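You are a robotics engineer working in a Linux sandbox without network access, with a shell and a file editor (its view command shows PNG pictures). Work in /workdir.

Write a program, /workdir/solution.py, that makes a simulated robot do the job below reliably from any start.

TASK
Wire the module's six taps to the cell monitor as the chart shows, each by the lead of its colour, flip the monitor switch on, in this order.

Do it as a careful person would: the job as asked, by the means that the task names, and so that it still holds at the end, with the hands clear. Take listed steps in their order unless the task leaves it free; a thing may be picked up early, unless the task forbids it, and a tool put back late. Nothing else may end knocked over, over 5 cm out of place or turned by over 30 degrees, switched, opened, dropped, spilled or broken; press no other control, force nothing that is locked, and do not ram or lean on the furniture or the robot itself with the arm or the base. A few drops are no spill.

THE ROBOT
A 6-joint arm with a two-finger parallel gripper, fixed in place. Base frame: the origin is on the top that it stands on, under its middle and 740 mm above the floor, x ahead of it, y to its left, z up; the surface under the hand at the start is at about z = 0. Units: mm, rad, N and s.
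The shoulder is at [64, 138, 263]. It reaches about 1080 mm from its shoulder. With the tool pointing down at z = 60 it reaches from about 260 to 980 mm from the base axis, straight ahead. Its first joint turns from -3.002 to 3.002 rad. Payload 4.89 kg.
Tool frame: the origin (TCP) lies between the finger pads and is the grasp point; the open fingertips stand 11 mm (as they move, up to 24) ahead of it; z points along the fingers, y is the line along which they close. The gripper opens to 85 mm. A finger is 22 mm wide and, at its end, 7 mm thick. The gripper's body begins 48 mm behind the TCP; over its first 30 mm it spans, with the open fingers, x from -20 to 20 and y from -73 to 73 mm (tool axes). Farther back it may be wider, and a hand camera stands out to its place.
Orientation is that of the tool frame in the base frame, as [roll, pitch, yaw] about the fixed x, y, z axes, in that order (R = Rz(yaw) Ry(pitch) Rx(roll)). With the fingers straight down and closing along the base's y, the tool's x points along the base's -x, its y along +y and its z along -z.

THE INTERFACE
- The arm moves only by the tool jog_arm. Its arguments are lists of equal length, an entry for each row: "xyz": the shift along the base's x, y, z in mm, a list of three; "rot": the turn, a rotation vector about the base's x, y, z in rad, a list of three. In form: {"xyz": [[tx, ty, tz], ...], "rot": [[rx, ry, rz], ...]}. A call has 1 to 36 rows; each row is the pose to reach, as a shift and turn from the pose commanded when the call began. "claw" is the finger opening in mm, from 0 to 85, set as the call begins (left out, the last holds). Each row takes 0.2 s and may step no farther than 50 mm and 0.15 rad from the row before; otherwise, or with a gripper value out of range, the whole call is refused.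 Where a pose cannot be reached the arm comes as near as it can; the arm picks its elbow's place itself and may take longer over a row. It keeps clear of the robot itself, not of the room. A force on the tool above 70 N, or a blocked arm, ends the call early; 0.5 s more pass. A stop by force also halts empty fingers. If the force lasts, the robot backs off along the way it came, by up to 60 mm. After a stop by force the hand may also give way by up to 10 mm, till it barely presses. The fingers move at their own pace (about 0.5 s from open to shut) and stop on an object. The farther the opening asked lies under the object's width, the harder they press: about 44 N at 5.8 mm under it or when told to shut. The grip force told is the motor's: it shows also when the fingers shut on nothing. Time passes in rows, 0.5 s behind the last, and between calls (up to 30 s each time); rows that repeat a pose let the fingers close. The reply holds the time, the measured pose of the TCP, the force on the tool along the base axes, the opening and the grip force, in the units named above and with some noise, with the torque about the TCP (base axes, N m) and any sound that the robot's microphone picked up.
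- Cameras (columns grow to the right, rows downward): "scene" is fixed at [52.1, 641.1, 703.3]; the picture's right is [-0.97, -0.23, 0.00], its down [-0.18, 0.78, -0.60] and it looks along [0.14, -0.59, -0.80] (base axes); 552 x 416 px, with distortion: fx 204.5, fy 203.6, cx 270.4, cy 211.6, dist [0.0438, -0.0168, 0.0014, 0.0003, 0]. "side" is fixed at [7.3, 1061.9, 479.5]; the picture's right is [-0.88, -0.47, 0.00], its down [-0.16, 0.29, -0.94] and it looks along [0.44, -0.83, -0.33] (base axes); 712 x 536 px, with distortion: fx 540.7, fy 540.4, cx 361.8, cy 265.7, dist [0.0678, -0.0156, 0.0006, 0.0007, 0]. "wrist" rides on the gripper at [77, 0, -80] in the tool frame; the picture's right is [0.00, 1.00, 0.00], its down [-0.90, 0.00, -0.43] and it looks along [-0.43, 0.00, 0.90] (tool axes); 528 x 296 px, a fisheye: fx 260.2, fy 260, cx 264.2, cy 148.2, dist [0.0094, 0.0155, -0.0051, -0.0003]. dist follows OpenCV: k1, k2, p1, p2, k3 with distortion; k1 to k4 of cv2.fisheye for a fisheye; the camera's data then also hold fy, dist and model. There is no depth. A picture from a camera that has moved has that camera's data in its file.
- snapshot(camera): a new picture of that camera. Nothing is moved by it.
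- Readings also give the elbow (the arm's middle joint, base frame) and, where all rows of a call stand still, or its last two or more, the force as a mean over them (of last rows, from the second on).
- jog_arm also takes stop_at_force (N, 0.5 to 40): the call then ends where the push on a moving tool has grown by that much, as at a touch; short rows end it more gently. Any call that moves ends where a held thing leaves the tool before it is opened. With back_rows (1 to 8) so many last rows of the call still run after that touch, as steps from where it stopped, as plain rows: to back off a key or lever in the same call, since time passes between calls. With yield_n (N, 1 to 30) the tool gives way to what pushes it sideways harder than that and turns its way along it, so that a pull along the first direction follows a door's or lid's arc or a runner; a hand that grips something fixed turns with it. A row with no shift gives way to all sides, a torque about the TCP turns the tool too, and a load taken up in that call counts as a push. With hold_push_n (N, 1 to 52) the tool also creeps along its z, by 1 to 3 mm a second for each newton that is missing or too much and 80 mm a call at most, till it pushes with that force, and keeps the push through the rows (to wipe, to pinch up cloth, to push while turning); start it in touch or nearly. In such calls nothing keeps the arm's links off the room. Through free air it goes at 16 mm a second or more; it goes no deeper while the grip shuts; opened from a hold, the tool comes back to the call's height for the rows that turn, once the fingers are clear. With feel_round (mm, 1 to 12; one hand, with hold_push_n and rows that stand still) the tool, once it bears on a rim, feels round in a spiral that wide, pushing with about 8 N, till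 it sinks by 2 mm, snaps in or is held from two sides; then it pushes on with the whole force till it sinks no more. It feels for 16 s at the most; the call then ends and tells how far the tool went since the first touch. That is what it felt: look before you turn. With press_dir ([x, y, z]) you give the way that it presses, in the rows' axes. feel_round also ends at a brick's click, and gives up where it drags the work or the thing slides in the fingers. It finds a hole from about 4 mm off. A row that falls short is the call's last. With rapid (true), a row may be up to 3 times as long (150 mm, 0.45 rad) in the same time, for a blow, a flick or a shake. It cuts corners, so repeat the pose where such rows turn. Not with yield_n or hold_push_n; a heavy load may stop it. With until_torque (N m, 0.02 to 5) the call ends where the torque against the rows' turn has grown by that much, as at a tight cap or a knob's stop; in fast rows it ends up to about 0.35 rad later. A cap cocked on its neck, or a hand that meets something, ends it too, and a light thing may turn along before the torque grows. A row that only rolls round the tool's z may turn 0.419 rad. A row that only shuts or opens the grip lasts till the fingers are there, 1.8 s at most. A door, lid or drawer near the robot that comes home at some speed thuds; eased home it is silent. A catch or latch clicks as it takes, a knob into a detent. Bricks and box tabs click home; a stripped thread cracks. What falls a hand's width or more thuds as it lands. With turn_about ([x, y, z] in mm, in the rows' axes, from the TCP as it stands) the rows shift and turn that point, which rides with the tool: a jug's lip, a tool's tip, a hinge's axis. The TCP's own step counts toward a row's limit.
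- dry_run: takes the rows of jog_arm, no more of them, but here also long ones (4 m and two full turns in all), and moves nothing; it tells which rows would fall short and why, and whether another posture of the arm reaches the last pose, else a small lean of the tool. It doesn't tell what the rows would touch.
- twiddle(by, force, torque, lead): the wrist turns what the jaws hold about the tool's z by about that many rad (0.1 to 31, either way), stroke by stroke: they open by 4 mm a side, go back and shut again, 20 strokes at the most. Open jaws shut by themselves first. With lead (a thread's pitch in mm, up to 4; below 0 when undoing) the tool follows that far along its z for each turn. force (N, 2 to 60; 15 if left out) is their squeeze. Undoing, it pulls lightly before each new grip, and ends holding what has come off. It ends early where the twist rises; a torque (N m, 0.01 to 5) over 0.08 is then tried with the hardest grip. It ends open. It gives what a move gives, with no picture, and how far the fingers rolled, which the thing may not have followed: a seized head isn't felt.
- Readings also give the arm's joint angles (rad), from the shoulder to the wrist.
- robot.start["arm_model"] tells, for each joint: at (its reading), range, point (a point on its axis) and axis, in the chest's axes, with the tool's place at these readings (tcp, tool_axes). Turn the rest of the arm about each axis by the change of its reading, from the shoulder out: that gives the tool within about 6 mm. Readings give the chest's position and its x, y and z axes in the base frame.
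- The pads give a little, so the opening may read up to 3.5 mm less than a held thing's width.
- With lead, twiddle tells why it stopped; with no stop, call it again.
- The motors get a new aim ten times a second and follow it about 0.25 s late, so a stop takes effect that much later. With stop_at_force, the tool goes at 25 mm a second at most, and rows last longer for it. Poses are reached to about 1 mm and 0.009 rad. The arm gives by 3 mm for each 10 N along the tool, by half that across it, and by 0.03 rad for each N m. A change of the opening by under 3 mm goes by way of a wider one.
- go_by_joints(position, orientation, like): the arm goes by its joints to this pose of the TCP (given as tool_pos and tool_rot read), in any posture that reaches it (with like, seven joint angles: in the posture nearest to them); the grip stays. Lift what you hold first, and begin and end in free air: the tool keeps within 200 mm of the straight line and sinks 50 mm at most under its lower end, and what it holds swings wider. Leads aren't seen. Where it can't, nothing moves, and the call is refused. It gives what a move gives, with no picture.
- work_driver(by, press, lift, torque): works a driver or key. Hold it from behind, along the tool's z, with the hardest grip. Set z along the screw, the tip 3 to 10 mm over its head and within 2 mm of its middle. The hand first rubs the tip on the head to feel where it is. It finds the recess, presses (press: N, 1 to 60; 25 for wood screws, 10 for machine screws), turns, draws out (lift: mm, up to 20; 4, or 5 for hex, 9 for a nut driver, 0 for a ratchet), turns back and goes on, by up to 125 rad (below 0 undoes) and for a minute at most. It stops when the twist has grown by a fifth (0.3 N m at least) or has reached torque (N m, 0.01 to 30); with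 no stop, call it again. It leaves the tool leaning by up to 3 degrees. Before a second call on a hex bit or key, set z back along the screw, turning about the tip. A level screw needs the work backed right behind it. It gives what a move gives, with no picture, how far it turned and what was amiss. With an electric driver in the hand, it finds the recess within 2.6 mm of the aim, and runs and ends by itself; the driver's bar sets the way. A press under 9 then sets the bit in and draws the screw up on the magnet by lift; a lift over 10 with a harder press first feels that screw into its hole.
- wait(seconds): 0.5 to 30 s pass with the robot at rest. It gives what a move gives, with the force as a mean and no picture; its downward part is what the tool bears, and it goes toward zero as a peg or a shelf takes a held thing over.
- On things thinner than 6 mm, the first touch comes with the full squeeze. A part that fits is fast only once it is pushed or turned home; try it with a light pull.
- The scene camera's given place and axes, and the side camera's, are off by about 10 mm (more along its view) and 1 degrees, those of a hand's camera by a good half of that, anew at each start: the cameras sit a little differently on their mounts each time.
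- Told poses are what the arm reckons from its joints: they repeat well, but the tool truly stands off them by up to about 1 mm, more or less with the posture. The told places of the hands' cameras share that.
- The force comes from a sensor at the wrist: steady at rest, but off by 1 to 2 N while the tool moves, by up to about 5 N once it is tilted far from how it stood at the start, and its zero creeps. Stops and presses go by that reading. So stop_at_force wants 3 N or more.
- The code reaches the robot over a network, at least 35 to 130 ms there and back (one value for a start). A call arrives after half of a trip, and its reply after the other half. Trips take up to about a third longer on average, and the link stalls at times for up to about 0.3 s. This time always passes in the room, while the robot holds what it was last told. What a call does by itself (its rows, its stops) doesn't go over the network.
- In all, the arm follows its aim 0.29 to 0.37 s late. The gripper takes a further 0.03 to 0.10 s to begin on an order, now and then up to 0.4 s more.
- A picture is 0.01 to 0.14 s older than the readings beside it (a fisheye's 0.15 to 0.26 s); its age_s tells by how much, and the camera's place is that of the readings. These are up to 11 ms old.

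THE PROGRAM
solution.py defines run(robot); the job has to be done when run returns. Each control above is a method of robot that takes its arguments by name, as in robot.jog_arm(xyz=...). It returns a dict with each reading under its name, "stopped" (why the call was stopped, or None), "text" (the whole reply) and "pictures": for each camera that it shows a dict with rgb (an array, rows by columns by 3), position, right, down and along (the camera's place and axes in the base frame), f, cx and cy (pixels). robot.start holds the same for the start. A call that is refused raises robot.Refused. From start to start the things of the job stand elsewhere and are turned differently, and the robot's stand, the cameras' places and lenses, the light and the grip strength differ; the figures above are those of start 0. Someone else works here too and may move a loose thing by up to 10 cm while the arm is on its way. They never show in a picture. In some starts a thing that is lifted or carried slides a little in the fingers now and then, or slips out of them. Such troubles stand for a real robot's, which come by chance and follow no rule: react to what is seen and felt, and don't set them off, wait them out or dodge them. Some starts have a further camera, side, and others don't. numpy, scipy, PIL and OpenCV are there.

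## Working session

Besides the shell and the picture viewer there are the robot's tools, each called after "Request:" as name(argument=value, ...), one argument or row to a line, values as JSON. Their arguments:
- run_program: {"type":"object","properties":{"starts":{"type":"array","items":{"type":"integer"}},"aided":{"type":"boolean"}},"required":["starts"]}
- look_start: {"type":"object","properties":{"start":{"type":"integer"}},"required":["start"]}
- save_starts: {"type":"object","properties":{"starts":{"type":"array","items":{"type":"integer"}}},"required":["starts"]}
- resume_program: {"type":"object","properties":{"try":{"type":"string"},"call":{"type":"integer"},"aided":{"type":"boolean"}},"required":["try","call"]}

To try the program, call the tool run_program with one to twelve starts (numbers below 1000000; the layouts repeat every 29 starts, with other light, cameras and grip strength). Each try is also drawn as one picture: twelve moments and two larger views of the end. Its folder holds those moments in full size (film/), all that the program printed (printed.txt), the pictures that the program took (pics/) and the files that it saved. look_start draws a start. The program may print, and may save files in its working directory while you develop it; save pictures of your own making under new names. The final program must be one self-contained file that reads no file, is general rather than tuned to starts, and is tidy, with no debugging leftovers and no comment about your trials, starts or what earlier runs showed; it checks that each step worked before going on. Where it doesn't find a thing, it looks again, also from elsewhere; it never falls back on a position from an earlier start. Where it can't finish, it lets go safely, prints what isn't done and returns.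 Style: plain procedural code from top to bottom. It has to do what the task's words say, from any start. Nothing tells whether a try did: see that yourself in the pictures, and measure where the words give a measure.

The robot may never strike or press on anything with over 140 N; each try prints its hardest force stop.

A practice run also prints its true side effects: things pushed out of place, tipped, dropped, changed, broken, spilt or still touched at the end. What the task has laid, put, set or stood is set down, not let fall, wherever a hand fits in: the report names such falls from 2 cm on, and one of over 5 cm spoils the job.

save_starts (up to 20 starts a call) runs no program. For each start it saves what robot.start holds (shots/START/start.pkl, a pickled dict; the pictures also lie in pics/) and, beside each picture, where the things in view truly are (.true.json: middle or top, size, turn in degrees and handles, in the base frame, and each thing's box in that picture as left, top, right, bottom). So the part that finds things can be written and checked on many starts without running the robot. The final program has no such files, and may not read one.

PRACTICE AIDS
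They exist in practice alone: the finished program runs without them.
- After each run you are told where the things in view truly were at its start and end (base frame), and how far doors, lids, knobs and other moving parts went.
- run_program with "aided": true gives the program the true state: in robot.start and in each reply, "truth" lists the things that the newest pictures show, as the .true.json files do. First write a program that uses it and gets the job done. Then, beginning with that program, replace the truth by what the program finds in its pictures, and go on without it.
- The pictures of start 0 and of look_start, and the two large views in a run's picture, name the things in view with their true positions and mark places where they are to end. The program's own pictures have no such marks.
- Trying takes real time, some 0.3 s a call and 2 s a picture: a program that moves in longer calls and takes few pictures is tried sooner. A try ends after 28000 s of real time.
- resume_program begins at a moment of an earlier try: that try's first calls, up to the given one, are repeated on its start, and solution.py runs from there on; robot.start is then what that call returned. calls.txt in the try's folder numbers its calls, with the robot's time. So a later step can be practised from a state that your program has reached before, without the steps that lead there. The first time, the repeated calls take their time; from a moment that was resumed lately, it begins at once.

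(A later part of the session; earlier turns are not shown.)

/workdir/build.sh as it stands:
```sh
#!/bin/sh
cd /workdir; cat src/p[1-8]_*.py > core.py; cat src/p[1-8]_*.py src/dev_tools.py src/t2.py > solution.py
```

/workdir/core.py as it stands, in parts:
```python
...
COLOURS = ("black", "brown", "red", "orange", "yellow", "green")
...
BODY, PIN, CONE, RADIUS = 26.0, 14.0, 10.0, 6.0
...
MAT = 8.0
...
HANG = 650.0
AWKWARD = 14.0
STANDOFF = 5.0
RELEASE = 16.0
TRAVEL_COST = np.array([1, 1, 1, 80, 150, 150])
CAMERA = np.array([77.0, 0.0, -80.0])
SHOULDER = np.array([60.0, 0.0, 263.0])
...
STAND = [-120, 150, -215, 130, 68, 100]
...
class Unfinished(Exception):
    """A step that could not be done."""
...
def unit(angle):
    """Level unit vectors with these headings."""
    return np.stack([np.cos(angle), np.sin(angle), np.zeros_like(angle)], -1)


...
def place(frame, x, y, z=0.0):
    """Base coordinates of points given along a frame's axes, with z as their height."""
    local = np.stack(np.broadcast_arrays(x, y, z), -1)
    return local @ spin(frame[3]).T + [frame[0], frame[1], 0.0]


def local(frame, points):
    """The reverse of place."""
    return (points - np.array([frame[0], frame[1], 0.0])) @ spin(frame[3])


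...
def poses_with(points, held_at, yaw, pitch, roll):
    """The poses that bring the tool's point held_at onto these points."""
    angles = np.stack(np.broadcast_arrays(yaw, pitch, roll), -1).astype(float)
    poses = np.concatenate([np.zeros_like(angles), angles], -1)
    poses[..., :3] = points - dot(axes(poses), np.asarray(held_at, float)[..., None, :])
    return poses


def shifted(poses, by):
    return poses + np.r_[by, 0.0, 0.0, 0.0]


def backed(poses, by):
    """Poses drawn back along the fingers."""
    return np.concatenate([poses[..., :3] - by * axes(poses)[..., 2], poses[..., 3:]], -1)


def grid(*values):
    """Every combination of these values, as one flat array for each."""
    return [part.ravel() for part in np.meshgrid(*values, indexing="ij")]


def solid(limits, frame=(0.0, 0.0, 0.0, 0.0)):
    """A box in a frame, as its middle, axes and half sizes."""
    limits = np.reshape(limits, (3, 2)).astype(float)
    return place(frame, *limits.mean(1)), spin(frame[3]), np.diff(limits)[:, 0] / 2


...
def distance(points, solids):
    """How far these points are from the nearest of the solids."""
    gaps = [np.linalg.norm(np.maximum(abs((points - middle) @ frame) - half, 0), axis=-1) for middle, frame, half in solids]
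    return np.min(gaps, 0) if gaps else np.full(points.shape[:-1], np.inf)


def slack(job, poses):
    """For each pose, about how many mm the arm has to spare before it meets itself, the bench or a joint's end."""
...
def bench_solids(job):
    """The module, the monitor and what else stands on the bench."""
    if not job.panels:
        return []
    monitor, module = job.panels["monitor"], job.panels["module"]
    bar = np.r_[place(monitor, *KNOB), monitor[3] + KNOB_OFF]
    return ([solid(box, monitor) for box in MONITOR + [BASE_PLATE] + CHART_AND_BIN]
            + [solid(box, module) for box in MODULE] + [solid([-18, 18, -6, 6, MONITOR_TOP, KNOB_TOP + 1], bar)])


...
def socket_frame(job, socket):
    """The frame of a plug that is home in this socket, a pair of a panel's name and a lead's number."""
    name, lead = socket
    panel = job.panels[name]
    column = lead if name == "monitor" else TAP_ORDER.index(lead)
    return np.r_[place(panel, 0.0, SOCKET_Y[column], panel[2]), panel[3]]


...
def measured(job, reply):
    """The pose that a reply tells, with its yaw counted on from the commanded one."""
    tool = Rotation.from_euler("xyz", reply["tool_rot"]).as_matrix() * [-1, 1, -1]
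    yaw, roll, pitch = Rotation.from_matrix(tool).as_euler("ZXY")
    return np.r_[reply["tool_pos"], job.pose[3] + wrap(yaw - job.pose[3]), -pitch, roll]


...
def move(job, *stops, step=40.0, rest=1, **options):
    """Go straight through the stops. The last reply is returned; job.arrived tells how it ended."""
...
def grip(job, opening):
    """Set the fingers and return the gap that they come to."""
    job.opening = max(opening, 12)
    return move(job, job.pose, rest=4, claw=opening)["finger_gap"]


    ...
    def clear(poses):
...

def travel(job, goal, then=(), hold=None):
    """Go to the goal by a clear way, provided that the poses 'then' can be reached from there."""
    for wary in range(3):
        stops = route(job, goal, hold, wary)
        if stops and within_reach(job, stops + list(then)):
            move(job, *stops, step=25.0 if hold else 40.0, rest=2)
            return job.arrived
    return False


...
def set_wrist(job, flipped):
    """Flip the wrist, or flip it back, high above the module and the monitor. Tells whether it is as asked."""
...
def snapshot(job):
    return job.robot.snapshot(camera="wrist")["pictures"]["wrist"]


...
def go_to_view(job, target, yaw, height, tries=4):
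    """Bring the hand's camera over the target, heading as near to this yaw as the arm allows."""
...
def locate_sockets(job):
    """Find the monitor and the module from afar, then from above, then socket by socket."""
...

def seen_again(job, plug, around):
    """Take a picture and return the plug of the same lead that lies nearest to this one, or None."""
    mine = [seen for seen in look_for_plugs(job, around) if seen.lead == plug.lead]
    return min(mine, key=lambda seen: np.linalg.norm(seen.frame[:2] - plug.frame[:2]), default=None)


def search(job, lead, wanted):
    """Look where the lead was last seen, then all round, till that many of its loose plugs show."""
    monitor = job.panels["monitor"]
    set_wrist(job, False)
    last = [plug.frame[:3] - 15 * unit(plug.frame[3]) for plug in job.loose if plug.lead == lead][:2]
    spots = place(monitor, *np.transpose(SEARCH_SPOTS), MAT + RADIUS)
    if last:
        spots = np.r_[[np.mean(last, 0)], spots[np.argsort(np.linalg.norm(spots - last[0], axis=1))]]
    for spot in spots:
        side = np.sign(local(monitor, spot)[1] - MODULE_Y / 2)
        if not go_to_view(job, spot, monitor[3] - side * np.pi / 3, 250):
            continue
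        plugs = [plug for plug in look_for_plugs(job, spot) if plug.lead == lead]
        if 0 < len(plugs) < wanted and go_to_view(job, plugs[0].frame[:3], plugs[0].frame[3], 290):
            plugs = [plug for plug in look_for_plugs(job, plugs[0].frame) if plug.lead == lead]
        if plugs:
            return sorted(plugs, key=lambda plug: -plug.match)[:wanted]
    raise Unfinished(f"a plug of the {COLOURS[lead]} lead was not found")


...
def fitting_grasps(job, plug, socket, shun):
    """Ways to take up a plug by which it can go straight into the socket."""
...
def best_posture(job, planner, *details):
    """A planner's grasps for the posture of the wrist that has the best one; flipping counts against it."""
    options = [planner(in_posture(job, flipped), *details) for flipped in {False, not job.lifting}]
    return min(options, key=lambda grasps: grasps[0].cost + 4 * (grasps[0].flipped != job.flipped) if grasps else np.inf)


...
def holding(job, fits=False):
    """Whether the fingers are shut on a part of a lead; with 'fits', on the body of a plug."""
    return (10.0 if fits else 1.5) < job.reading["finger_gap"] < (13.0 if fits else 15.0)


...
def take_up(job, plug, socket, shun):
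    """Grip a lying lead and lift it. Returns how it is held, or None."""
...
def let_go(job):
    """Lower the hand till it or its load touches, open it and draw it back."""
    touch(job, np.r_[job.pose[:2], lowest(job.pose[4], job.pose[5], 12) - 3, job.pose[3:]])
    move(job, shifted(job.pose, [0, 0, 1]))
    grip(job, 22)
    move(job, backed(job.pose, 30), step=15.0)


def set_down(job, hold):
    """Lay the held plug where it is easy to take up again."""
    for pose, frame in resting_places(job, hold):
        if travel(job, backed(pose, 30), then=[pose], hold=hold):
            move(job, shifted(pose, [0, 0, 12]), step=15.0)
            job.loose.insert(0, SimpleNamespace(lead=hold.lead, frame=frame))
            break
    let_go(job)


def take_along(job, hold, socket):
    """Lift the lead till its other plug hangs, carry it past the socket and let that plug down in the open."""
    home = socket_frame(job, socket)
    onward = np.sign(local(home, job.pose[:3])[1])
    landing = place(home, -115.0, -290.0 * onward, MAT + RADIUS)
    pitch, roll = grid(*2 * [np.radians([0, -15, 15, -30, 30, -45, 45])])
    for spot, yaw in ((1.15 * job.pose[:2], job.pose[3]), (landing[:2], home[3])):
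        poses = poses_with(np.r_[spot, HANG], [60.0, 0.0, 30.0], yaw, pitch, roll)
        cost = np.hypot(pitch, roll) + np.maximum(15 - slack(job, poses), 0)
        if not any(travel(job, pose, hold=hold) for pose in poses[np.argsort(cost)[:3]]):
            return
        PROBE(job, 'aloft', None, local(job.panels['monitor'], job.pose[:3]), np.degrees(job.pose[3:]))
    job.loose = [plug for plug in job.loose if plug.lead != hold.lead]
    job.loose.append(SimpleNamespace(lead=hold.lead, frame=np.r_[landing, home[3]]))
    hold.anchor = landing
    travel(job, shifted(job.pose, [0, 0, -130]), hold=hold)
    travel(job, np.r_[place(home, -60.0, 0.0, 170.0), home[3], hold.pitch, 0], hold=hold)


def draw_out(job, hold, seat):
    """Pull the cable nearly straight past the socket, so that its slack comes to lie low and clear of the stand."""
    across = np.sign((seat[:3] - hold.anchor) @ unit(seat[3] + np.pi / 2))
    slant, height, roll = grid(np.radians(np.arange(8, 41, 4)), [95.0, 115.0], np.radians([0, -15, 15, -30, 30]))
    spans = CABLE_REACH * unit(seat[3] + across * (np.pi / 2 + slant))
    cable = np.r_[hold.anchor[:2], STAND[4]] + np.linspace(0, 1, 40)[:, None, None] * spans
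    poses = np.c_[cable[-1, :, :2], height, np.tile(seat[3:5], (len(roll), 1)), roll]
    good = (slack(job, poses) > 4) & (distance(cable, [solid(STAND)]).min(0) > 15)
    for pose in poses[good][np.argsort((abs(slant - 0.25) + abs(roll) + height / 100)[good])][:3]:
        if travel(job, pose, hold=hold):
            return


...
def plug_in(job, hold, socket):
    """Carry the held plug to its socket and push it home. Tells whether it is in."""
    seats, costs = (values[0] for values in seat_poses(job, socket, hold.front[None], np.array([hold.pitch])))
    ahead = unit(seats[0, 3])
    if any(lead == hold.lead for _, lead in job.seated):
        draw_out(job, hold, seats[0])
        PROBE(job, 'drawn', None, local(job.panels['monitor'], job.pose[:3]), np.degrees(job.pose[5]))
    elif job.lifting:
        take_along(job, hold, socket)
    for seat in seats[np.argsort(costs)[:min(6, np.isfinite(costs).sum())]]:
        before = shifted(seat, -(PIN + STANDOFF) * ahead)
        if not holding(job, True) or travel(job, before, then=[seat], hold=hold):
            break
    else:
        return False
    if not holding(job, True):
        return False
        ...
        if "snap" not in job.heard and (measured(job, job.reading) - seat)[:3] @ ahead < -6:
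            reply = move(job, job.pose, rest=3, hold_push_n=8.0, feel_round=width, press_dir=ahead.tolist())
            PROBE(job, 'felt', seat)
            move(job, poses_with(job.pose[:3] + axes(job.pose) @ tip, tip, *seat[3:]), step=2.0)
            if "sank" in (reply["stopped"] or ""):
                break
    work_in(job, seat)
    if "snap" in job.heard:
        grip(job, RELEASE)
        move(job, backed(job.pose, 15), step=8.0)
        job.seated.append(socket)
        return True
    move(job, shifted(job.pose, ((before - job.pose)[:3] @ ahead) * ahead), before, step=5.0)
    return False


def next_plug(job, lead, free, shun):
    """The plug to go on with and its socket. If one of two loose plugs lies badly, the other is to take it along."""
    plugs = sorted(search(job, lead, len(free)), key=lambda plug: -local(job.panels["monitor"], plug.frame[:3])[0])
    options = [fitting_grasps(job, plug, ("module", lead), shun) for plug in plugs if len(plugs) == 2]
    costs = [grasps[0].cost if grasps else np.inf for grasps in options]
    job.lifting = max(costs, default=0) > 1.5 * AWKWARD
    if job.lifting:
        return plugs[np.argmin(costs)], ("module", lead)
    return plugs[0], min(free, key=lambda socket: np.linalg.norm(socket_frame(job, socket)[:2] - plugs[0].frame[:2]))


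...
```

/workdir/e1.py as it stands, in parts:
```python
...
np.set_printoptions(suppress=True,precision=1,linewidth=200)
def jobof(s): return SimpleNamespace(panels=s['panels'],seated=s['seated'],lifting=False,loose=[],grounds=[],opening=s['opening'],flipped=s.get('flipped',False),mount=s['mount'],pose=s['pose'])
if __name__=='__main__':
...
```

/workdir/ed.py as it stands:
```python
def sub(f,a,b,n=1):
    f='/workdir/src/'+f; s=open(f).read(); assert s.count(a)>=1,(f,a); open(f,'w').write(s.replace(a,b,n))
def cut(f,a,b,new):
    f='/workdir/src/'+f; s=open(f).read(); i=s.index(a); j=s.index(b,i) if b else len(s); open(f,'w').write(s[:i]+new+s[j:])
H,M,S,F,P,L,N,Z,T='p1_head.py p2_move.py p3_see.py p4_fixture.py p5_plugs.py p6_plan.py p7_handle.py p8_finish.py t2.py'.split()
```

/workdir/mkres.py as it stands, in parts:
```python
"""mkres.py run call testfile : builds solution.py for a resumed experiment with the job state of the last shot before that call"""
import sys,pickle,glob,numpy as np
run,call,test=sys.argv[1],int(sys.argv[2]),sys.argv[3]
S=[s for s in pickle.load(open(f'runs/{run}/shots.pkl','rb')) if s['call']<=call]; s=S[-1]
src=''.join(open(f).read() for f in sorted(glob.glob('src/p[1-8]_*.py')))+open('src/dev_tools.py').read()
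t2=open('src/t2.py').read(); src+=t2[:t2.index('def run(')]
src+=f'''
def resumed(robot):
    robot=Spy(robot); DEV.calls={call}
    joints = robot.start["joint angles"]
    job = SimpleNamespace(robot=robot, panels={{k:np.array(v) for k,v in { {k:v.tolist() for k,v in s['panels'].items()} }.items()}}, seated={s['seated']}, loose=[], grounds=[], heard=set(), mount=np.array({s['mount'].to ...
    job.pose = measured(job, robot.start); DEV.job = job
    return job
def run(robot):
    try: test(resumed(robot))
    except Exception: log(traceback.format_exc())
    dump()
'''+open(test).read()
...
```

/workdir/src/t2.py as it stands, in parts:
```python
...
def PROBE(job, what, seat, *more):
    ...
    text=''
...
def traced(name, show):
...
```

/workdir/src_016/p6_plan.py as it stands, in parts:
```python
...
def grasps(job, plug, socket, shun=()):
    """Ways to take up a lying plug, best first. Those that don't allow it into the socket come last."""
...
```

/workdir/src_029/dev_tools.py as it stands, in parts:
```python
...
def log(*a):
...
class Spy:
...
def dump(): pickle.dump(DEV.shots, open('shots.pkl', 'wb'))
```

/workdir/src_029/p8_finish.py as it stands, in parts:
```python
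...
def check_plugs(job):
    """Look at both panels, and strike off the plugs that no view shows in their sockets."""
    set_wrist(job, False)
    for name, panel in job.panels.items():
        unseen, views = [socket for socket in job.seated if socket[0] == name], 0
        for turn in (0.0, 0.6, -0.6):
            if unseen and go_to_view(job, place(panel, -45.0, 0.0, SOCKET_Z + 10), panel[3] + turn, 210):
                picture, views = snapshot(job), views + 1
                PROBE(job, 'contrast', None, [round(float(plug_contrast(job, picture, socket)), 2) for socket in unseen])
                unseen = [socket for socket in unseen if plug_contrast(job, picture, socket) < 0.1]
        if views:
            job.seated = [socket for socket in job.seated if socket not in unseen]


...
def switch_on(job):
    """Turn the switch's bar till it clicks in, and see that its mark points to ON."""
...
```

View /workdir/runs/031_start37/film.png

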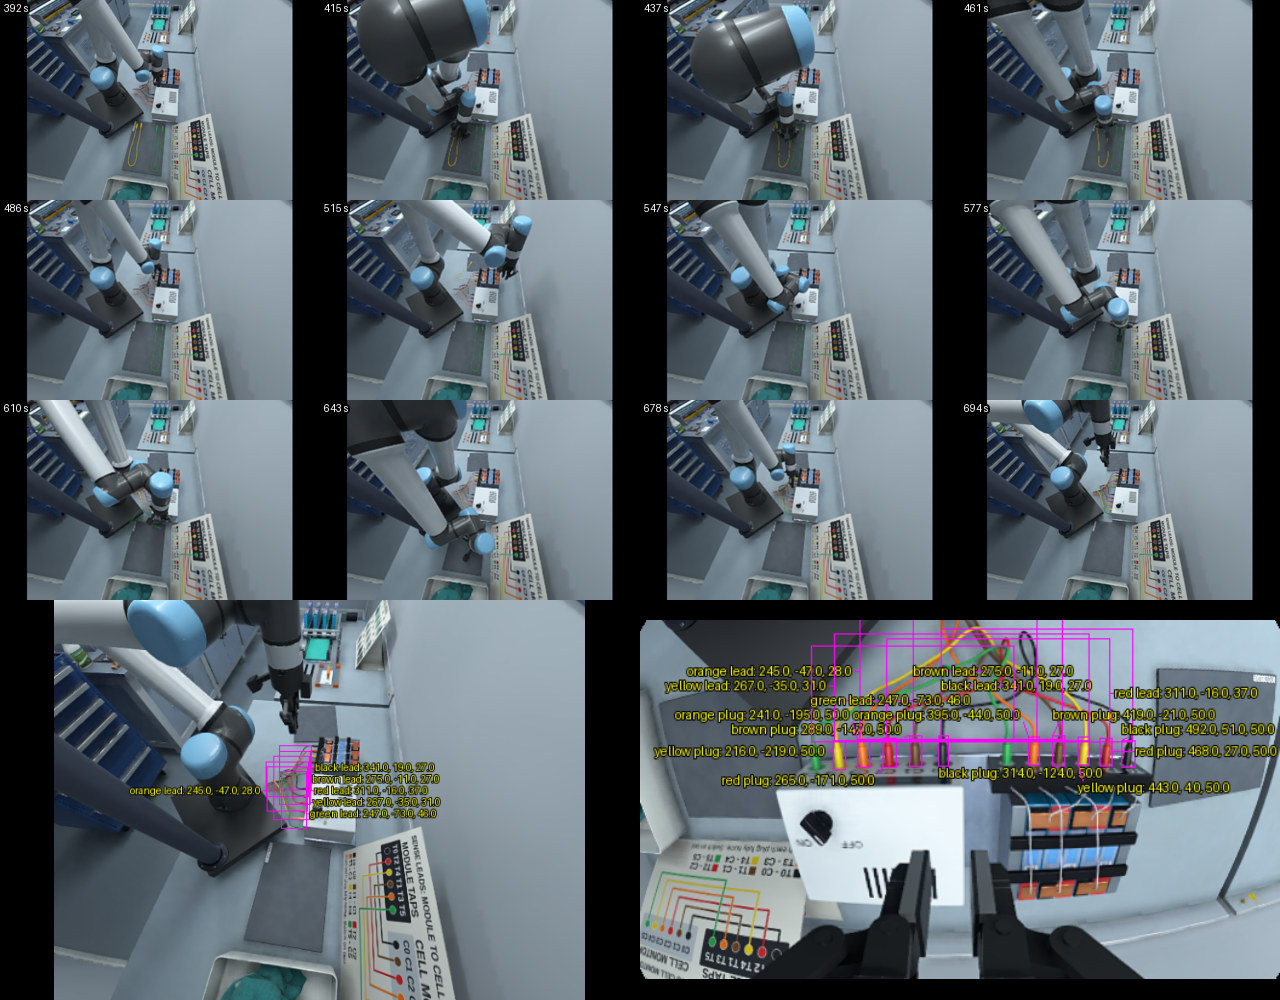

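```bash
cd /workdir; python - <<'E'
from ed import *
cut(N,'def take_along','def draw_out','''def take_along(job, hold, yaw):
    """Lift the lead till its other plug hangs, and let that plug down on the landing place."""
    spread, pitch, roll = grid([1.2, 1.0, 1.4], *2 * [np.radians([0, -15, 15, -30, 30, -45, 45])])
    for spots, heading in ((np.outer(spread, job.pose[:2]), job.pose[3]), (np.outer(spread ** 0, job.landing[:2]), yaw)):
        poses = poses_with(np.c_[spots, np.full(len(spots), HANG)], [60.0, 0.0, 30.0], heading, pitch, roll)
        cost = np.hypot(pitch, roll) + abs(spread - 1.25) + np.maximum(15 - slack(job, poses), 0)
        if not any(travel(job, pose, hold=hold) for pose in poses[np.argsort(cost)[:16:2]]):
            return
        PROBE(job, 'aloft', None, local(job.panels['monitor'], job.pose[:3]), np.degrees(job.pose[3:]))
    job.loose = [plug for plug in job.loose if plug.lead != hold.lead]
    note_plug(job, hold.lead, np.r_[job.landing, yaw])
    hold.anchor = job.landing
    travel(job, shifted(job.pose, [0, 0, -130]), hold=hold)
    travel(job, np.r_[place(socket_frame(job, ("module", hold.lead)), -60.0, 0.0, 170.0), yaw, hold.pitch, 0], hold=hold)


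''')
sub(N,'''    elif job.lifting:
        take_along(job, hold, socket)''','''    elif job.landing is not None:
        take_along(job, hold, seats[0, 3])''')
sub(N,'''            job.loose.insert(0, SimpleNamespace(lead=hold.lead, frame=frame))
''','''            note_plug(job, hold.lead, frame)
''')
sub(P,'def seen_again','''def note_plug(job, lead, frame):
    """Remember where a plug is to be looked for."""
    job.loose.insert(0, SimpleNamespace(lead=lead, frame=np.r_[frame[:2], MAT + RADIUS, frame[3]]))


def seen_again''')
sub(N,'''        grip(job, RELEASE)
        move(job, backed(job.pose, 15), step=8.0)
        job.seated.append(socket)
''','''        job.seated[socket] = SimpleNamespace(hold=hold, pose=job.pose, flipped=job.flipped)
        grip(job, RELEASE)
        move(job, backed(job.pose, 15), step=8.0)
''')
cut(N,'def next_plug',None,'''def pull_out(job, socket):
    """Take a plug out of its socket again, by the grip that put it in, and lay it down."""
    seat = job.seated.pop(socket)
    grip(job, RELEASE)
    if set_wrist(job, seat.flipped) and travel(job, backed(seat.pose, 15), then=[seat.pose]):
        move(job, seat.pose, step=5.0)
        grip(job, 0)
        move(job, shifted(seat.pose, -(PIN + STANDOFF) * unit(seat.pose[3])), step=3.0)
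        set_down(job, seat.hold)
    else:
        job.seated[socket] = seat


def choose(job, plugs, free, shun):
    """The plug to go on with and its socket. Where the lead's other plug lies badly, set a landing place for it."""
    plug, job.landing = max(plugs, key=lambda plug: local(job.panels["monitor"], plug.frame[:3])[0]), None
    if len(free) == 2:
        tap = socket_frame(job, free[1])
        options = [fitting_grasps(job, each, free[1], shun) for each in plugs]
        costs = [grasps[0].cost if grasps else np.inf for grasps in options]
        if len(plugs) < 2 or max(costs) > 1.5 * AWKWARD:
            plug = plugs[np.argmin(costs)] if np.isfinite(min(costs)) else plug
            landing = place(tap, -115.0, -290.0 * np.sign(local(tap, plug.frame[:3])[1]), MAT + RADIUS)
            if distance(landing, [solid(STAND)]) > 170:
                job.landing = landing
                return plug, free[1]
    return plug, min(free, key=lambda socket: np.linalg.norm(socket_frame(job, socket)[:2] - plug.frame[:2]))


def wire(job, lead):
    """Put the loose plugs of a lead into their sockets. If the second is not to be had, begin the lead anew."""
    sockets, shun, misses = [("monitor", lead), ("module", lead)], [], 0
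    for _ in range(20):
        free = [socket for socket in sockets if socket not in job.seated]
        if not free:
            return
        plugs = search(job, lead, len(free))
        if len(free) == 1 and (not plugs or misses > 3):
            pull_out(job, next(socket for socket in sockets if socket in job.seated))
            misses = 0
        elif plugs:
            plug, socket = choose(job, plugs, free, shun)
            hold = take_up(job, plug, socket, shun)
            misses = 0 if hold else misses + 1
            if hold is None or (hold.fits and plug_in(job, hold, socket)):
                continue
            if holding(job):
                set_down(job, hold)
            else:
                note_plug(job, lead, job.pose)
                grip(job, 20)
    if not all(socket in job.seated for socket in sockets):
        raise Unfinished(f"the {COLOURS[lead]} lead could not be plugged in")


''')
sub(P,'''    raise Unfinished(f"a plug of the {COLOURS[lead]} lead was not found")
''','''    return []
''')
sub(L,'''{False, not job.lifting}''','''{False, job.landing is None}''')
sub(Z,'''            job.seated = [socket for socket in job.seated if socket not in unseen]
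''','''            job.seated = {socket: seat for socket, seat in job.seated.items() if socket not in unseen}
''')
open('src/p8_finish.py','a').write('''# ---------------------------------------------------------------- the job

def give_up(job, reason):
    """Tell what isn't done, put down what is held and lift the hand clear."""
    open_leads = [colour for lead, colour in enumerate(COLOURS)
                  if ("monitor", lead) not in job.seated or ("module", lead) not in job.seated]
    print(f"Not done: {reason}. Leads still to be wired: {', '.join(open_leads) or 'none'}. The switch is not on.")
    try:
        if job.opening < RELEASE:
            let_go(job)
        travel(job, np.r_[job.pose[:2], max(job.pose[2], 220), job.pose[3:]])
    except job.robot.Refused as refusal:
        print(f"The hand could not be lifted clear: {refusal}")


def run(robot):
    joints = robot.start["joint angles"]
    job = SimpleNamespace(robot=robot, pose=np.r_[0, 0, 0, joints[0] - joints[6], 0, 0], opening=85, flipped=False,
                          mount=np.zeros(6), panels={}, seated={}, loose=[], grounds=[], landing=None, heard=set())
    job.pose = measured(job, robot.start)
    try:
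        locate_sockets(job)
        grip(job, 20)
        for _ in range(3):
            for lead in range(len(COLOURS)):
                wire(job, lead)
            check_plugs(job)
            if len(job.seated) == 2 * len(COLOURS):
                break
        else:
            raise Unfinished("some plugs do not stay in their sockets")
        switch_on(job)
        print("All six leads are plugged in, and the monitor is on.")
    except (Unfinished, robot.Refused) as reason:
        give_up(job, reason)
''')
cut(T,'def run(robot)',None,'''traced('pull_out',lambda job,r,s: log(' pull_out',s,s in job.seated))
traced('choose',lambda job,r,*a: job.landing is None or log(' LIFT',r[1]))
traced('give_up',lambda job,r,why: log('Unfinished:',why))
traced('switch_on',lambda job,r: log('DONE',job.heard))
traced('locate_sockets',lambda job,r: log('monitor',job.panels['monitor']*[1,1,1,57.3],local(job.panels['monitor'],job.panels['module'][:3])))
traced('measured',lambda job,r,*a: setattr(DEV,'job',job))
final_run=run
def run(robot):
    try:
        final_run(Spy(robot)); job=DEV.job; mon=job.panels['monitor']
        go_to_view(job,place(mon,-60.,100.,50.),mon[3],380); snapshot(job)
    except Exception: log(traceback.format_exc())
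    dump()
''')
E
sed -i "s/lifting=False/landing=None/" mkres.py f12.py e1.py; sed -i "s/seated={s\['seated'\]}/seated=dict.fromkeys({s['seated']})/; s/t2.index('def run(')/t2.index('final_run=run')/" mkres.py; cat mkx.py; tail -c 200 src/p8_finish.py; grep -n -A3 "raise Unfinished(\"the switch is not on" src/p8_finish.py
```

```text
"""mkx.py testfile : builds solution.py for an experiment from the start (sockets located, then test(job))"""
import sys,glob
src=''.join(open(f).read() for f in sorted(glob.glob('src/p[1-8]_*.py')))+open('src/dev_tools.py').read()
t2=open('src/t2.py').read(); i=t2.index("        for _ in range(3):"); j=t2.index("    except Exception")
open('solution.py','w').write(src+t2[:i]+"        test(job)\n"+t2[j:]+open(sys.argv[1]).read())
not stay in their sockets")
        switch_on(job)
        print("All six leads are plugged in, and the monitor is on.")
    except (Unfinished, robot.Refused) as reason:
        give_up(job, reason)
58:    raise Unfinished("the switch is not on")
59-
60-
61-# ---------------------------------------------------------------- the job
```

```bash
cd /workdir; python - <<'E'
from ed import *
cut(N,'def take_along','def draw_out','''def carry_high(job, hold, spots, yaw):
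    """Bring the hanging lead over one of these spots, the first if possible, stopping if it catches."""
    spot, pitch, roll = grid(np.arange(len(spots)), *2 * [np.radians([0, -15, 15, -30, 30, -45, 45])])
    poses = poses_with(np.c_[spots[spot], np.full(len(spot), HANG)], HANGING_POINT, yaw, pitch, roll)
    cost = np.hypot(pitch, roll) + 0.15 * spot + np.maximum(15 - slack(job, poses), 0)
    for pose in poses[np.argsort(cost)[:16:2]]:
        if travel(job, pose, hold=hold, stop_at_force=12.0) or not job.arrived:
            PROBE(job, 'aloft', None, local(job.panels['monitor'], job.pose[:3]), np.degrees(job.pose[3:]), job.arrived)
            return job.arrived
    return False


def take_along(job, hold):
    """Lift the lead till its other plug hangs, and let that plug down on the landing place."""
    tap = socket_frame(job, ("module", hold.lead))
    if (carry_high(job, hold, np.outer([1.25, 1.45, 1.0], job.pose[:2]), job.pose[3])
            and carry_high(job, hold, job.landing[None, :2], tap[3])):
        job.loose = [plug for plug in job.loose if plug.lead != hold.lead]
        note_plug(job, hold.lead, np.r_[job.landing, tap[3]])
        hold.anchor = job.landing
        travel(job, shifted(job.pose, [0, 0, -130]), hold=hold)
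        travel(job, np.r_[place(tap, -60.0, 0.0, 170.0), tap[3], hold.pitch, 0], hold=hold)


''')
sub(N,'take_along(job, hold, seats[0, 3])','take_along(job, hold)')
sub(H,'CAMERA = np.array','HANGING_POINT = np.array([60.0, 0.0, 30.0])\nCAMERA = np.array')
sub(M,'def travel(job, goal, then=(), hold=None):','def travel(job, goal, then=(), hold=None, **options):')
sub(M,'else 40.0, rest=2)','else 40.0, rest=2, **options)')
sub(N,'''        elif plugs:
            plug, socket = choose(job, plugs, free, shun)
            hold = take_up(job, plug, socket, shun)
            misses = 0 if hold else misses + 1
            if hold is None or (hold.fits and plug_in(job, hold, socket)):
                continue
            if holding(job):
                set_down(job, hold)
            else:
                note_plug(job, lead, job.pose)
                grip(job, 20)
''','''        elif plugs:
            misses = 0 if handle(job, *choose(job, plugs, free, shun), shun) else misses + 1
        elif misses > 1:
            break
        else:
            misses += 1
''')
sub(N,'def wire(job','''def handle(job, plug, socket, shun):
    """Take up a plug and put it into its socket, or else down in a better place. Tells whether it was taken up."""
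    hold = take_up(job, plug, socket, shun)
    if hold and not (hold.fits and plug_in(job, hold, socket)):
        if holding(job):
            set_down(job, hold)
        else:
            note_plug(job, plug.lead, job.pose)
            grip(job, 20)
    return hold is not None


def wire(job''')
E
./build.sh; python -c "import solution"; python -m pyflakes core.py 2>&1 | head; rm -rf src_032; cp -r src src_032
```

```text
python3.13: No module named pyflakes
```

Request:
run_program(
  starts=[66,72,74,62,75,65,30,76,61,58],
  aided=false,
)

```text
start 66: the program ran to its end; ended at 945 s after 485 calls; force stops 2, the hardest at 70 N; side effects: none; picture: runs/032_start66/film.png
truly, at the start (base frame, mm): black lead middle [593.0, 293.0, 10.0]; black plug middle [493.0, 198.0, 14.0], turned 142.0 degrees; black plug middle [524.0, 173.0, 14.0], turned 142.0 degrees; brown lead middle [707.0, 205.0, 10.0]; brown plug middle [606.0, 109.0, 14.0], turned 142.0 degrees; brown plug middle [638.0, 84.0, 14.0], turned 142.0 degrees; red lead middle [650.0, 249.0, 10.0]; red plug middle [550.0, 153.0, 14.0], turned 142.0 degrees; red plug middle [581.0, 129.0, 14.0], turned 142.0 degrees; orange lead middle [33.0, -401.0, 10.0]; orange plug middle [117.0, -291.0, 14.0], turned -46.0 degrees; orange plug middle [145.0, -320.0, 14.0], turned -46.0 degrees; yellow lead middle [-17.0, -350.0, 10.0]; yellow plug middle [67.0, -240.0, 14.0], turned -46.0 degrees; yellow plug middle [94.0, -268.0, 14.0], turned -46.0 degrees; green lead middle [83.0, -453.0, 10.0]
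truly, at the end (base frame, mm): black lead middle [348.0, 15.0, 28.0]; black plug middle [313.0, -123.0, 50.0], turned -151.0 degrees; black plug middle [492.0, 51.0, 50.0], turned -135.0 degrees; brown lead middle [277.0, -4.0, 26.0]; brown plug middle [289.0, -147.0, 50.0], turned 42.0 degrees; brown plug middle [419.0, -20.0, 50.0], turned -135.0 degrees; red lead middle [310.0, -18.0, 37.0]; red plug middle [265.0, -171.0, 50.0], turned -136.0 degrees; red plug middle [468.0, 27.0, 50.0], turned -135.0 degrees; orange lead middle [241.0, -43.0, 29.0]; orange plug middle [394.0, -43.0, 50.0], turned 44.0 degrees; orange plug middle [241.0, -195.0, 50.0], turned -136.0 degrees; yellow lead middle [265.0, -33.0, 36.0]; yellow plug middle [216.0, -219.0, 50.0], turned -137.0 degrees; yellow plug middle [444.0, 3.0, 50.0], turned -135.0 degrees; green lead middle [211.0, -87.0, 30.0]
All six leads are plugged in, and the monitor is on.

start 72: the program ran to its end; ended at 1046 s after 551 calls; force stops 0; side effects: none; picture: runs/032_start72/film.png
truly, at the start (base frame, mm): black lead middle [618.0, 293.0, 10.0]; black plug middle [507.0, 210.0, 14.0], turned 135.0 degrees; black plug middle [536.0, 182.0, 14.0], turned 135.0 degrees; brown lead middle [720.0, 192.0, 10.0]; brown plug middle [610.0, 109.0, 14.0], turned 135.0 degrees; brown plug middle [638.0, 81.0, 14.0], turned 135.0 degrees; red lead middle [669.0, 243.0, 10.0]; red plug middle [559.0, 159.0, 14.0], turned 135.0 degrees; red plug middle [587.0, 131.0, 14.0], turned 135.0 degrees; orange lead middle [36.0, -405.0, 10.0]; orange plug middle [119.0, -294.0, 14.0], turned -45.0 degrees; orange plug middle [147.0, -322.0, 14.0], turned -45.0 degrees; yellow lead middle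 [-15.0, -354.0, 10.0]; yellow plug middle [68.0, -243.0, 14.0], turned -45.0 degrees; yellow plug middle [96.0, -272.0, 14.0], turned -45.0 degrees; green lead middle [87.0, -456.0, 10.0]
truly, at the end (base frame, mm): black lead middle [310.0, 47.0, 21.0]; black plug middle [312.0, -125.0, 50.0], turned -133.0 degrees; black plug middle [481.0, 59.0, 50.0], turned -132.0 degrees; brown lead middle [269.0, -8.0, 27.0]; brown plug middle [289.0, -150.0, 50.0], turned 45.0 degrees; brown plug middle [411.0, -16.0, 50.0], turned -132.0 degrees; red lead middle [296.0, -8.0, 35.0]; red plug middle [266.0, -175.0, 50.0], turned -133.0 degrees; red plug middle [457.0, 34.0, 50.0], turned -132.0 degrees; orange lead middle [272.0, -34.0, 33.0]; orange plug middle [389.0, -41.0, 50.0], turned 45.0 degrees; orange plug middle [242.0, -200.0, 50.0], turned -133.0 degrees; yellow lead middle [249.0, -39.0, 30.0]; yellow plug middle [435.0, 9.0, 50.0], turned -132.0 degrees; yellow plug middle [220.0, -225.0, 50.0], turned -133.0 degrees; green lead middle [220.0, -96.0, 37.0]
All six leads are plugged in, and the monitor is on.

start 74: the program ran to its end; ended at 756 s after 402 calls; force stops 0; side effects: none; picture: runs/032_start74/film.png
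truly, at the start (base frame, mm): black lead middle [617.0, 279.0, 10.0]; black plug middle [500.0, 204.0, 14.0], turned 131.0 degrees; black plug middle [526.0, 174.0, 14.0], turned 131.0 degrees; brown lead middle [711.0, 170.0, 10.0]; brown plug middle [594.0, 95.0, 14.0], turned 131.0 degrees; brown plug middle [620.0, 65.0, 14.0], turned 131.0 degrees; red lead middle [664.0, 224.0, 10.0]; red plug middle [547.0, 150.0, 14.0], turned 131.0 degrees; red plug middle [573.0, 119.0, 14.0], turned 131.0 degrees; orange lead middle [36.0, -405.0, 10.0]; orange plug middle [119.0, -294.0, 14.0], turned -45.0 degrees; orange plug middle [147.0, -323.0, 14.0], turned -45.0 degrees; yellow lead middle [-15.0, -354.0, 10.0]; yellow plug middle [68.0, -243.0, 14.0], turned -45.0 degrees; yellow plug middle [96.0, -272.0, 14.0], turned -45.0 degrees; green lead middle [87.0, -456.0, 10.0]
truly, at the end (base frame, mm): black lead middle [320.0, 54.0, 21.0]; black plug middle [312.0, -119.0, 50.0], turned -136.0 degrees; black plug middle [490.0, 56.0, 50.0], turned -135.0 degrees; brown lead middle [276.0, -2.0, 29.0]; brown plug middle [288.0, -143.0, 50.0], turned 42.0 degrees; brown plug middle [417.0, -15.0, 50.0], turned -135.0 degrees; red lead middle [308.0, -11.0, 34.0]; red plug middle [264.0, -166.0, 50.0], turned -136.0 degrees; red plug middle [466.0, 32.0, 50.0], turned -134.0 degrees; orange lead middle [244.0, -39.0, 32.0]; orange plug middle [392.0, -38.0, 50.0], turned 45.0 degrees; orange plug middle [239.0, -190.0, 50.0], turned -136.0 degrees; yellow lead middle [264.0, -27.0, 35.0]; yellow plug middle [215.0, -214.0, 50.0], turned -137.0 degrees; yellow plug middle [441.0, 9.0, 50.0], turned -135.0 degrees; green lead middle [209.0, -80.0, 31.0]
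All six leads are plugged in, and the monitor is on.

start 62: the program ran to its end; ended at 648 s after 354 calls; force stops 0; side effects: none; picture: runs/032_start62/film.png
truly, at the start (base frame, mm): black lead middle [238.0, 19.0, 10.0]; black plug middle [217.0, -118.0, 14.0], turned 180.0 degrees; black plug middle [257.0, -119.0, 14.0], turned 180.0 degrees; brown lead middle [382.0, 18.0, 10.0]; brown plug middle [361.0, -119.0, 14.0], turned 180.0 degrees; brown plug middle [401.0, -120.0, 14.0], turned 180.0 degrees; red lead middle [310.0, 18.0, 10.0]; red plug middle [289.0, -119.0, 14.0], turned 180.0 degrees; red plug middle [329.0, -119.0, 14.0], turned 180.0 degrees; orange lead middle [312.0, -861.0, 10.0]; orange plug middle [292.0, -724.0, 14.0], turned 0.0 degrees; orange plug middle [332.0, -724.0, 14.0], turned 0.0 degrees; yellow lead middle [240.0, -861.0, 10.0]; yellow plug middle [220.0, -724.0, 14.0], turned 0.0 degrees; yellow plug middle [260.0, -724.0, 14.0], turned 0.0 degrees; green lead middle [384.0, -861.0, 10.0]
truly, at the end (base frame, mm): black lead middle [179.0, -338.0, 21.0]; black plug middle [295.0, -462.0, 50.0], turned -91.0 degrees; black plug middle [301.0, -213.0, 50.0], turned -91.0 degrees; brown lead middle [185.0, -397.0, 27.0]; brown plug middle [292.0, -496.0, 50.0], turned 87.0 degrees; brown plug middle [299.0, -315.0, 50.0], turned -91.0 degrees; red lead middle [206.0, -383.0, 29.0]; red plug middle [293.0, -530.0, 50.0], turned -91.0 degrees; red plug middle [300.0, -247.0, 50.0], turned -91.0 degrees; orange lead middle [190.0, -457.0, 31.0]; orange plug middle [298.0, -349.0, 50.0], turned -91.0 degrees; orange plug middle [292.0, -564.0, 50.0], turned -92.0 degrees; yellow lead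 middle [207.0, -436.0, 44.0]; yellow plug middle [300.0, -280.0, 50.0], turned -92.0 degrees; yellow plug middle [291.0, -598.0, 50.0], turned -92.0 degrees; green lead middle [186.0, -507.0, 34.0]
All six leads are plugged in, and the monitor is on.

start 75: the program ran to its end; ended at 690 s after 377 calls; force stops 0; side effects: none; picture: runs/032_start75/film.png
truly, at the start (base frame, mm): black lead middle [231.0, 13.0, 10.0]; black plug middle [218.0, -125.0, 14.0], turned -177.0 degrees; black plug middle [258.0, -123.0, 14.0], turned -177.0 degrees; brown lead middle [375.0, 20.0, 10.0]; brown plug middle [362.0, -118.0, 14.0], turned -177.0 degrees; brown plug middle [402.0, -116.0, 14.0], turned -177.0 degrees; red lead middle [303.0, 16.0, 10.0]; red plug middle [290.0, -122.0, 14.0], turned -177.0 degrees; red plug middle [330.0, -120.0, 14.0], turned -177.0 degrees; orange lead middle [312.0, -861.0, 10.0]; orange plug middle [292.0, -724.0, 14.0], turned 0.0 degrees; orange plug middle [332.0, -724.0, 14.0], turned 0.0 degrees; yellow lead middle [240.0, -861.0, 10.0]; yellow plug middle [220.0, -724.0, 14.0], turned 0.0 degrees; yellow plug middle [260.0, -724.0, 14.0], turned 0.0 degrees; green lead middle [384.0, -861.0, 10.0]
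truly, at the end (base frame, mm): black lead middle [196.0, -332.0, 21.0]; black plug middle [310.0, -464.0, 50.0], turned -92.0 degrees; black plug middle [317.0, -214.0, 50.0], turned -91.0 degrees; brown lead middle [199.0, -401.0, 27.0]; brown plug middle [309.0, -498.0, 50.0], turned 88.0 degrees; brown plug middle [314.0, -316.0, 50.0], turned -91.0 degrees; red lead middle [221.0, -386.0, 28.0]; red plug middle [308.0, -532.0, 50.0], turned -91.0 degrees; red plug middle [316.0, -248.0, 50.0], turned -91.0 degrees; orange lead middle [211.0, -447.0, 32.0]; orange plug middle [313.0, -350.0, 50.0], turned -92.0 degrees; orange plug middle [307.0, -566.0, 50.0], turned -92.0 degrees; yellow lead middle [219.0, -443.0, 29.0]; yellow plug middle [315.0, -282.0, 50.0], turned -91.0 degrees; yellow plug middle [307.0, -600.0, 50.0], turned -92.0 degrees; green lead middle [213.0, -493.0, 44.0]
All six leads are plugged in, and the monitor is on.

start 65: the program ran to its end; ended at 790 s after 407 calls; force stops 0; side effects: none; picture: runs/032_start65/film.png
truly, at the start (base frame, mm): black lead middle [224.0, 710.0, 10.0]; black plug middle [207.0, 573.0, 14.0], turned -179.0 degrees; black plug middle [247.0, 574.0, 14.0], turned -179.0 degrees; brown lead middle [368.0, 714.0, 10.0]; brown plug middle [351.0, 576.0, 14.0], turned -179.0 degrees; brown plug middle [391.0, 577.0, 14.0], turned -179.0 degrees; red lead middle [296.0, 712.0, 10.0]; red plug middle [279.0, 575.0, 14.0], turned -179.0 degrees; red plug middle [319.0, 576.0, 14.0], turned -179.0 degrees; orange lead middle [312.0, -161.0, 10.0]; orange plug middle [292.0, -24.0, 14.0], turned 0.0 degrees; orange plug middle [332.0, -24.0, 14.0], turned 0.0 degrees; yellow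 lead middle [240.0, -161.0, 10.0]; yellow plug middle [220.0, -24.0, 14.0], turned 0.0 degrees; yellow plug middle [260.0, -24.0, 14.0], turned 0.0 degrees; green lead middle [384.0, -161.0, 10.0]
truly, at the end (base frame, mm): black lead middle [211.0, 368.0, 21.0]; black plug middle [328.0, 235.0, 50.0], turned -90.0 degrees; black plug middle [328.0, 485.0, 50.0], turned -90.0 degrees; brown lead middle [223.0, 301.0, 28.0]; brown plug middle [328.0, 201.0, 50.0], turned 88.0 degrees; brown plug middle [328.0, 383.0, 50.0], turned -90.0 degrees; red lead middle [248.0, 310.0, 32.0]; red plug middle [328.0, 167.0, 50.0], turned -91.0 degrees; red plug middle [328.0, 451.0, 50.0], turned -89.0 degrees; orange lead middle [228.0, 239.0, 26.0]; orange plug middle [328.0, 349.0, 50.0], turned 90.0 degrees; orange plug middle [328.0, 133.0, 50.0], turned -90.0 degrees; yellow lead middle [250.0, 257.0, 40.0]; yellow plug middle [328.0, 99.0, 50.0], turned 90.0 degrees; yellow plug middle [328.0, 417.0, 50.0], turned -89.0 degrees; green lead middle [225.0, 192.0, 28.0]
All six leads are plugged in, and the monitor is on.

start 30: the program ran to its end; ended at 658 s after 342 calls; force stops 0; side effects: none; picture: runs/032_start30/film.png
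truly, at the start (base frame, mm): black lead middle [608.0, 274.0, 10.0]; black plug middle [497.0, 192.0, 14.0], turned 135.0 degrees; black plug middle [525.0, 163.0, 14.0], turned 135.0 degrees; brown lead middle [710.0, 172.0, 10.0]; brown plug middle [598.0, 90.0, 14.0], turned 135.0 degrees; brown plug middle [626.0, 61.0, 14.0], turned 135.0 degrees; red lead middle [659.0, 223.0, 10.0]; red plug middle [548.0, 141.0, 14.0], turned 135.0 degrees; red plug middle [576.0, 112.0, 14.0], turned 135.0 degrees; orange lead middle [36.0, -405.0, 10.0]; orange plug middle [119.0, -294.0, 14.0], turned -45.0 degrees; orange plug middle [147.0, -323.0, 14.0], turned -45.0 degrees; yellow lead middle [-15.0, -354.0, 10.0]; yellow plug middle [68.0, -243.0, 14.0], turned -45.0 degrees; yellow plug middle [96.0, -272.0, 14.0], turned -45.0 degrees; green lead middle [87.0, -456.0, 10.0]
truly, at the end (base frame, mm): black lead middle [325.0, 40.0, 21.0]; black plug middle [322.0, -133.0, 50.0], turned -134.0 degrees; black plug middle [495.0, 47.0, 50.0], turned -133.0 degrees; brown lead middle [281.0, -14.0, 28.0]; brown plug middle [298.0, -156.0, 50.0], turned 44.0 degrees; brown plug middle [425.0, -26.0, 50.0], turned -133.0 degrees; red lead middle [314.0, -25.0, 38.0]; red plug middle [275.0, -182.0, 50.0], turned -134.0 degrees; red plug middle [471.0, 23.0, 50.0], turned -133.0 degrees; orange lead middle [249.0, -54.0, 30.0]; orange plug middle [401.0, -51.0, 50.0], turned 46.0 degrees; orange plug middle [252.0, -206.0, 50.0], turned -134.0 degrees; yellow lead middle [269.0, -42.0, 37.0]; yellow plug middle [228.0, -231.0, 50.0], turned -134.0 degrees; yellow plug middle [448.0, -2.0, 50.0], turned -134.0 degrees; green lead middle [204.0, -100.0, 29.0]
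All six leads are plugged in, and the monitor is on.

start 76: the program ran to its end; ended at 703 s after 359 calls; force stops 0; side effects: none; picture: runs/032_start76/film.png
truly, at the start (base frame, mm): black lead middle [567.0, 227.0, 10.0]; black plug middle [455.0, 144.0, 14.0], turned 135.0 degrees; black plug middle [484.0, 116.0, 14.0], turned 135.0 degrees; brown lead middle [668.0, 125.0, 10.0]; brown plug middle [557.0, 42.0, 14.0], turned 135.0 degrees; brown plug middle [586.0, 14.0, 14.0], turned 135.0 degrees; red lead middle [618.0, 176.0, 10.0]; red plug middle [506.0, 93.0, 14.0], turned 135.0 degrees; red plug middle [535.0, 65.0, 14.0], turned 135.0 degrees; orange lead middle [1.0, -440.0, 10.0]; orange plug middle [83.0, -330.0, 14.0], turned -45.0 degrees; orange plug middle [112.0, -358.0, 14.0], turned -45.0 degrees; yellow lead middle [-50.0, -389.0, 10.0]; yellow plug middle [32.0, -279.0, 14.0], turned -45.0 degrees; yellow plug middle [61.0, -307.0, 14.0], turned -45.0 degrees; green lead middle [51.0, -491.0, 10.0]
truly, at the end (base frame, mm): black lead middle [298.0, 0.0, 21.0]; black plug middle [292.0, -172.0, 50.0], turned -136.0 degrees; black plug middle [469.0, 5.0, 50.0], turned -135.0 degrees; brown lead middle [251.0, -57.0, 26.0]; brown plug middle [268.0, -196.0, 50.0], turned 45.0 degrees; brown plug middle [397.0, -67.0, 50.0], turned -135.0 degrees; red lead middle [285.0, -60.0, 32.0]; red plug middle [244.0, -220.0, 50.0], turned -136.0 degrees; red plug middle [445.0, -19.0, 50.0], turned -134.0 degrees; orange lead middle [238.0, -79.0, 28.0]; orange plug middle [372.0, -91.0, 50.0], turned -137.0 degrees; orange plug middle [220.0, -244.0, 50.0], turned -135.0 degrees; yellow lead middle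 [251.0, -100.0, 39.0]; yellow plug middle [196.0, -268.0, 50.0], turned 45.0 degrees; yellow plug middle [420.0, -43.0, 50.0], turned -134.0 degrees; green lead middle [222.0, -121.0, 46.0]
All six leads are plugged in, and the monitor is on.

start 61: the program ran to its end; ended at 573 s after 315 calls; force stops 0; side effects: none; picture: runs/032_start61/film.png
truly, at the start (base frame, mm): black lead middle [-73.0, 381.0, 10.0]; black plug middle [18.0, 277.0, 14.0], turned -130.0 degrees; black plug middle [44.0, 307.0, 14.0], turned -130.0 degrees; brown lead middle [20.0, 491.0, 10.0]; brown plug middle [112.0, 386.0, 14.0], turned -130.0 degrees; brown plug middle [138.0, 417.0, 14.0], turned -130.0 degrees; red lead middle [-26.0, 436.0, 10.0]; red plug middle [65.0, 332.0, 14.0], turned -130.0 degrees; red plug middle [91.0, 362.0, 14.0], turned -130.0 degrees; orange lead middle [617.0, -176.0, 10.0]; orange plug middle [506.0, -93.0, 14.0], turned 45.0 degrees; orange plug middle [535.0, -65.0, 14.0], turned 45.0 degrees; yellow lead middle [566.0, -227.0, 10.0]; yellow plug middle [455.0, -144.0, 14.0], turned 45.0 degrees; yellow plug middle [484.0, -116.0, 14.0], turned 45.0 degrees; green lead middle [668.0, -125.0, 10.0]
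truly, at the end (base frame, mm): black lead middle [175.0, 122.0, 22.0]; black plug middle [349.0, 115.0, 50.0], turned -45.0 degrees; black plug middle [172.0, 292.0, 50.0], turned -45.0 degrees; brown lead middle [224.0, 72.0, 23.0]; brown plug middle [373.0, 91.0, 50.0], turned 134.0 degrees; brown plug middle [244.0, 220.0, 50.0], turned -45.0 degrees; red lead middle [215.0, 86.0, 28.0]; red plug middle [397.0, 67.0, 50.0], turned -45.0 degrees; red plug middle [196.0, 268.0, 50.0], turned -44.0 degrees; orange lead middle [269.0, 78.0, 33.0]; orange plug middle [267.0, 195.0, 50.0], turned 133.0 degrees; orange plug middle [421.0, 43.0, 50.0], turned -46.0 degrees; yellow lead middle [259.0, 56.0, 31.0]; yellow plug middle [220.0, 244.0, 50.0], turned -45.0 degrees; yellow plug middle [445.0, 19.0, 50.0], turned -45.0 degrees; green lead middle [293.0, 37.0, 36.0]
All six leads are plugged in, and the monitor is on.

start 58: the program ran to its end; ended at 708 s after 403 calls; force stops 0; side effects: none; picture: runs/032_start58/film.png
truly, at the start (base frame, mm): black lead middle [240.0, 561.0, 10.0]; black plug middle [220.0, 424.0, 14.0], turned -180.0 degrees; black plug middle [260.0, 424.0, 14.0], turned 180.0 degrees; brown lead middle [384.0, 561.0, 10.0]; brown plug middle [364.0, 424.0, 14.0], turned -180.0 degrees; brown plug middle [404.0, 424.0, 14.0], turned 180.0 degrees; red lead middle [312.0, 561.0, 10.0]; red plug middle [292.0, 424.0, 14.0], turned -180.0 degrees; red plug middle [332.0, 424.0, 14.0], turned 180.0 degrees; orange lead middle [312.0, -311.0, 10.0]; orange plug middle [292.0, -174.0, 14.0], turned 0.0 degrees; orange plug middle [332.0, -174.0, 14.0], turned 0.0 degrees; yellow lead middle [240.0, -311.0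, 10.0]; yellow plug middle [220.0, -174.0, 14.0], turned 0.0 degrees; yellow plug middle [260.0, -174.0, 14.0], turned 0.0 degrees; green lead middle [384.0, -311.0, 10.0]
truly, at the end (base frame, mm): black lead middle [216.0, 206.0, 20.0]; black plug middle [332.0, 85.0, 50.0], turned -91.0 degrees; black plug middle [334.0, 334.0, 50.0], turned -90.0 degrees; brown lead middle [233.0, 122.0, 25.0]; brown plug middle [331.0, 51.0, 50.0], turned 89.0 degrees; brown plug middle [333.0, 232.0, 50.0], turned -90.0 degrees; red lead middle [253.0, 134.0, 30.0]; red plug middle [331.0, 16.0, 50.0], turned -90.0 degrees; red plug middle [334.0, 300.0, 50.0], turned -91.0 degrees; orange lead middle [237.0, 107.0, 36.0]; orange plug middle [333.0, 199.0, 50.0], turned 89.0 degrees; orange plug middle [331.0, -17.0, 50.0], turned -91.0 degrees; yellow lead middle [228.0, 113.0, 34.0]; yellow plug middle [332.0, 267.0, 50.0], turned -91.0 degrees; yellow plug middle [330.0, -51.0, 50.0], turned -91.0 degrees; green lead middle [228.0, 59.0, 41.0]
All six leads are plugged in, and the monitor is on.
```

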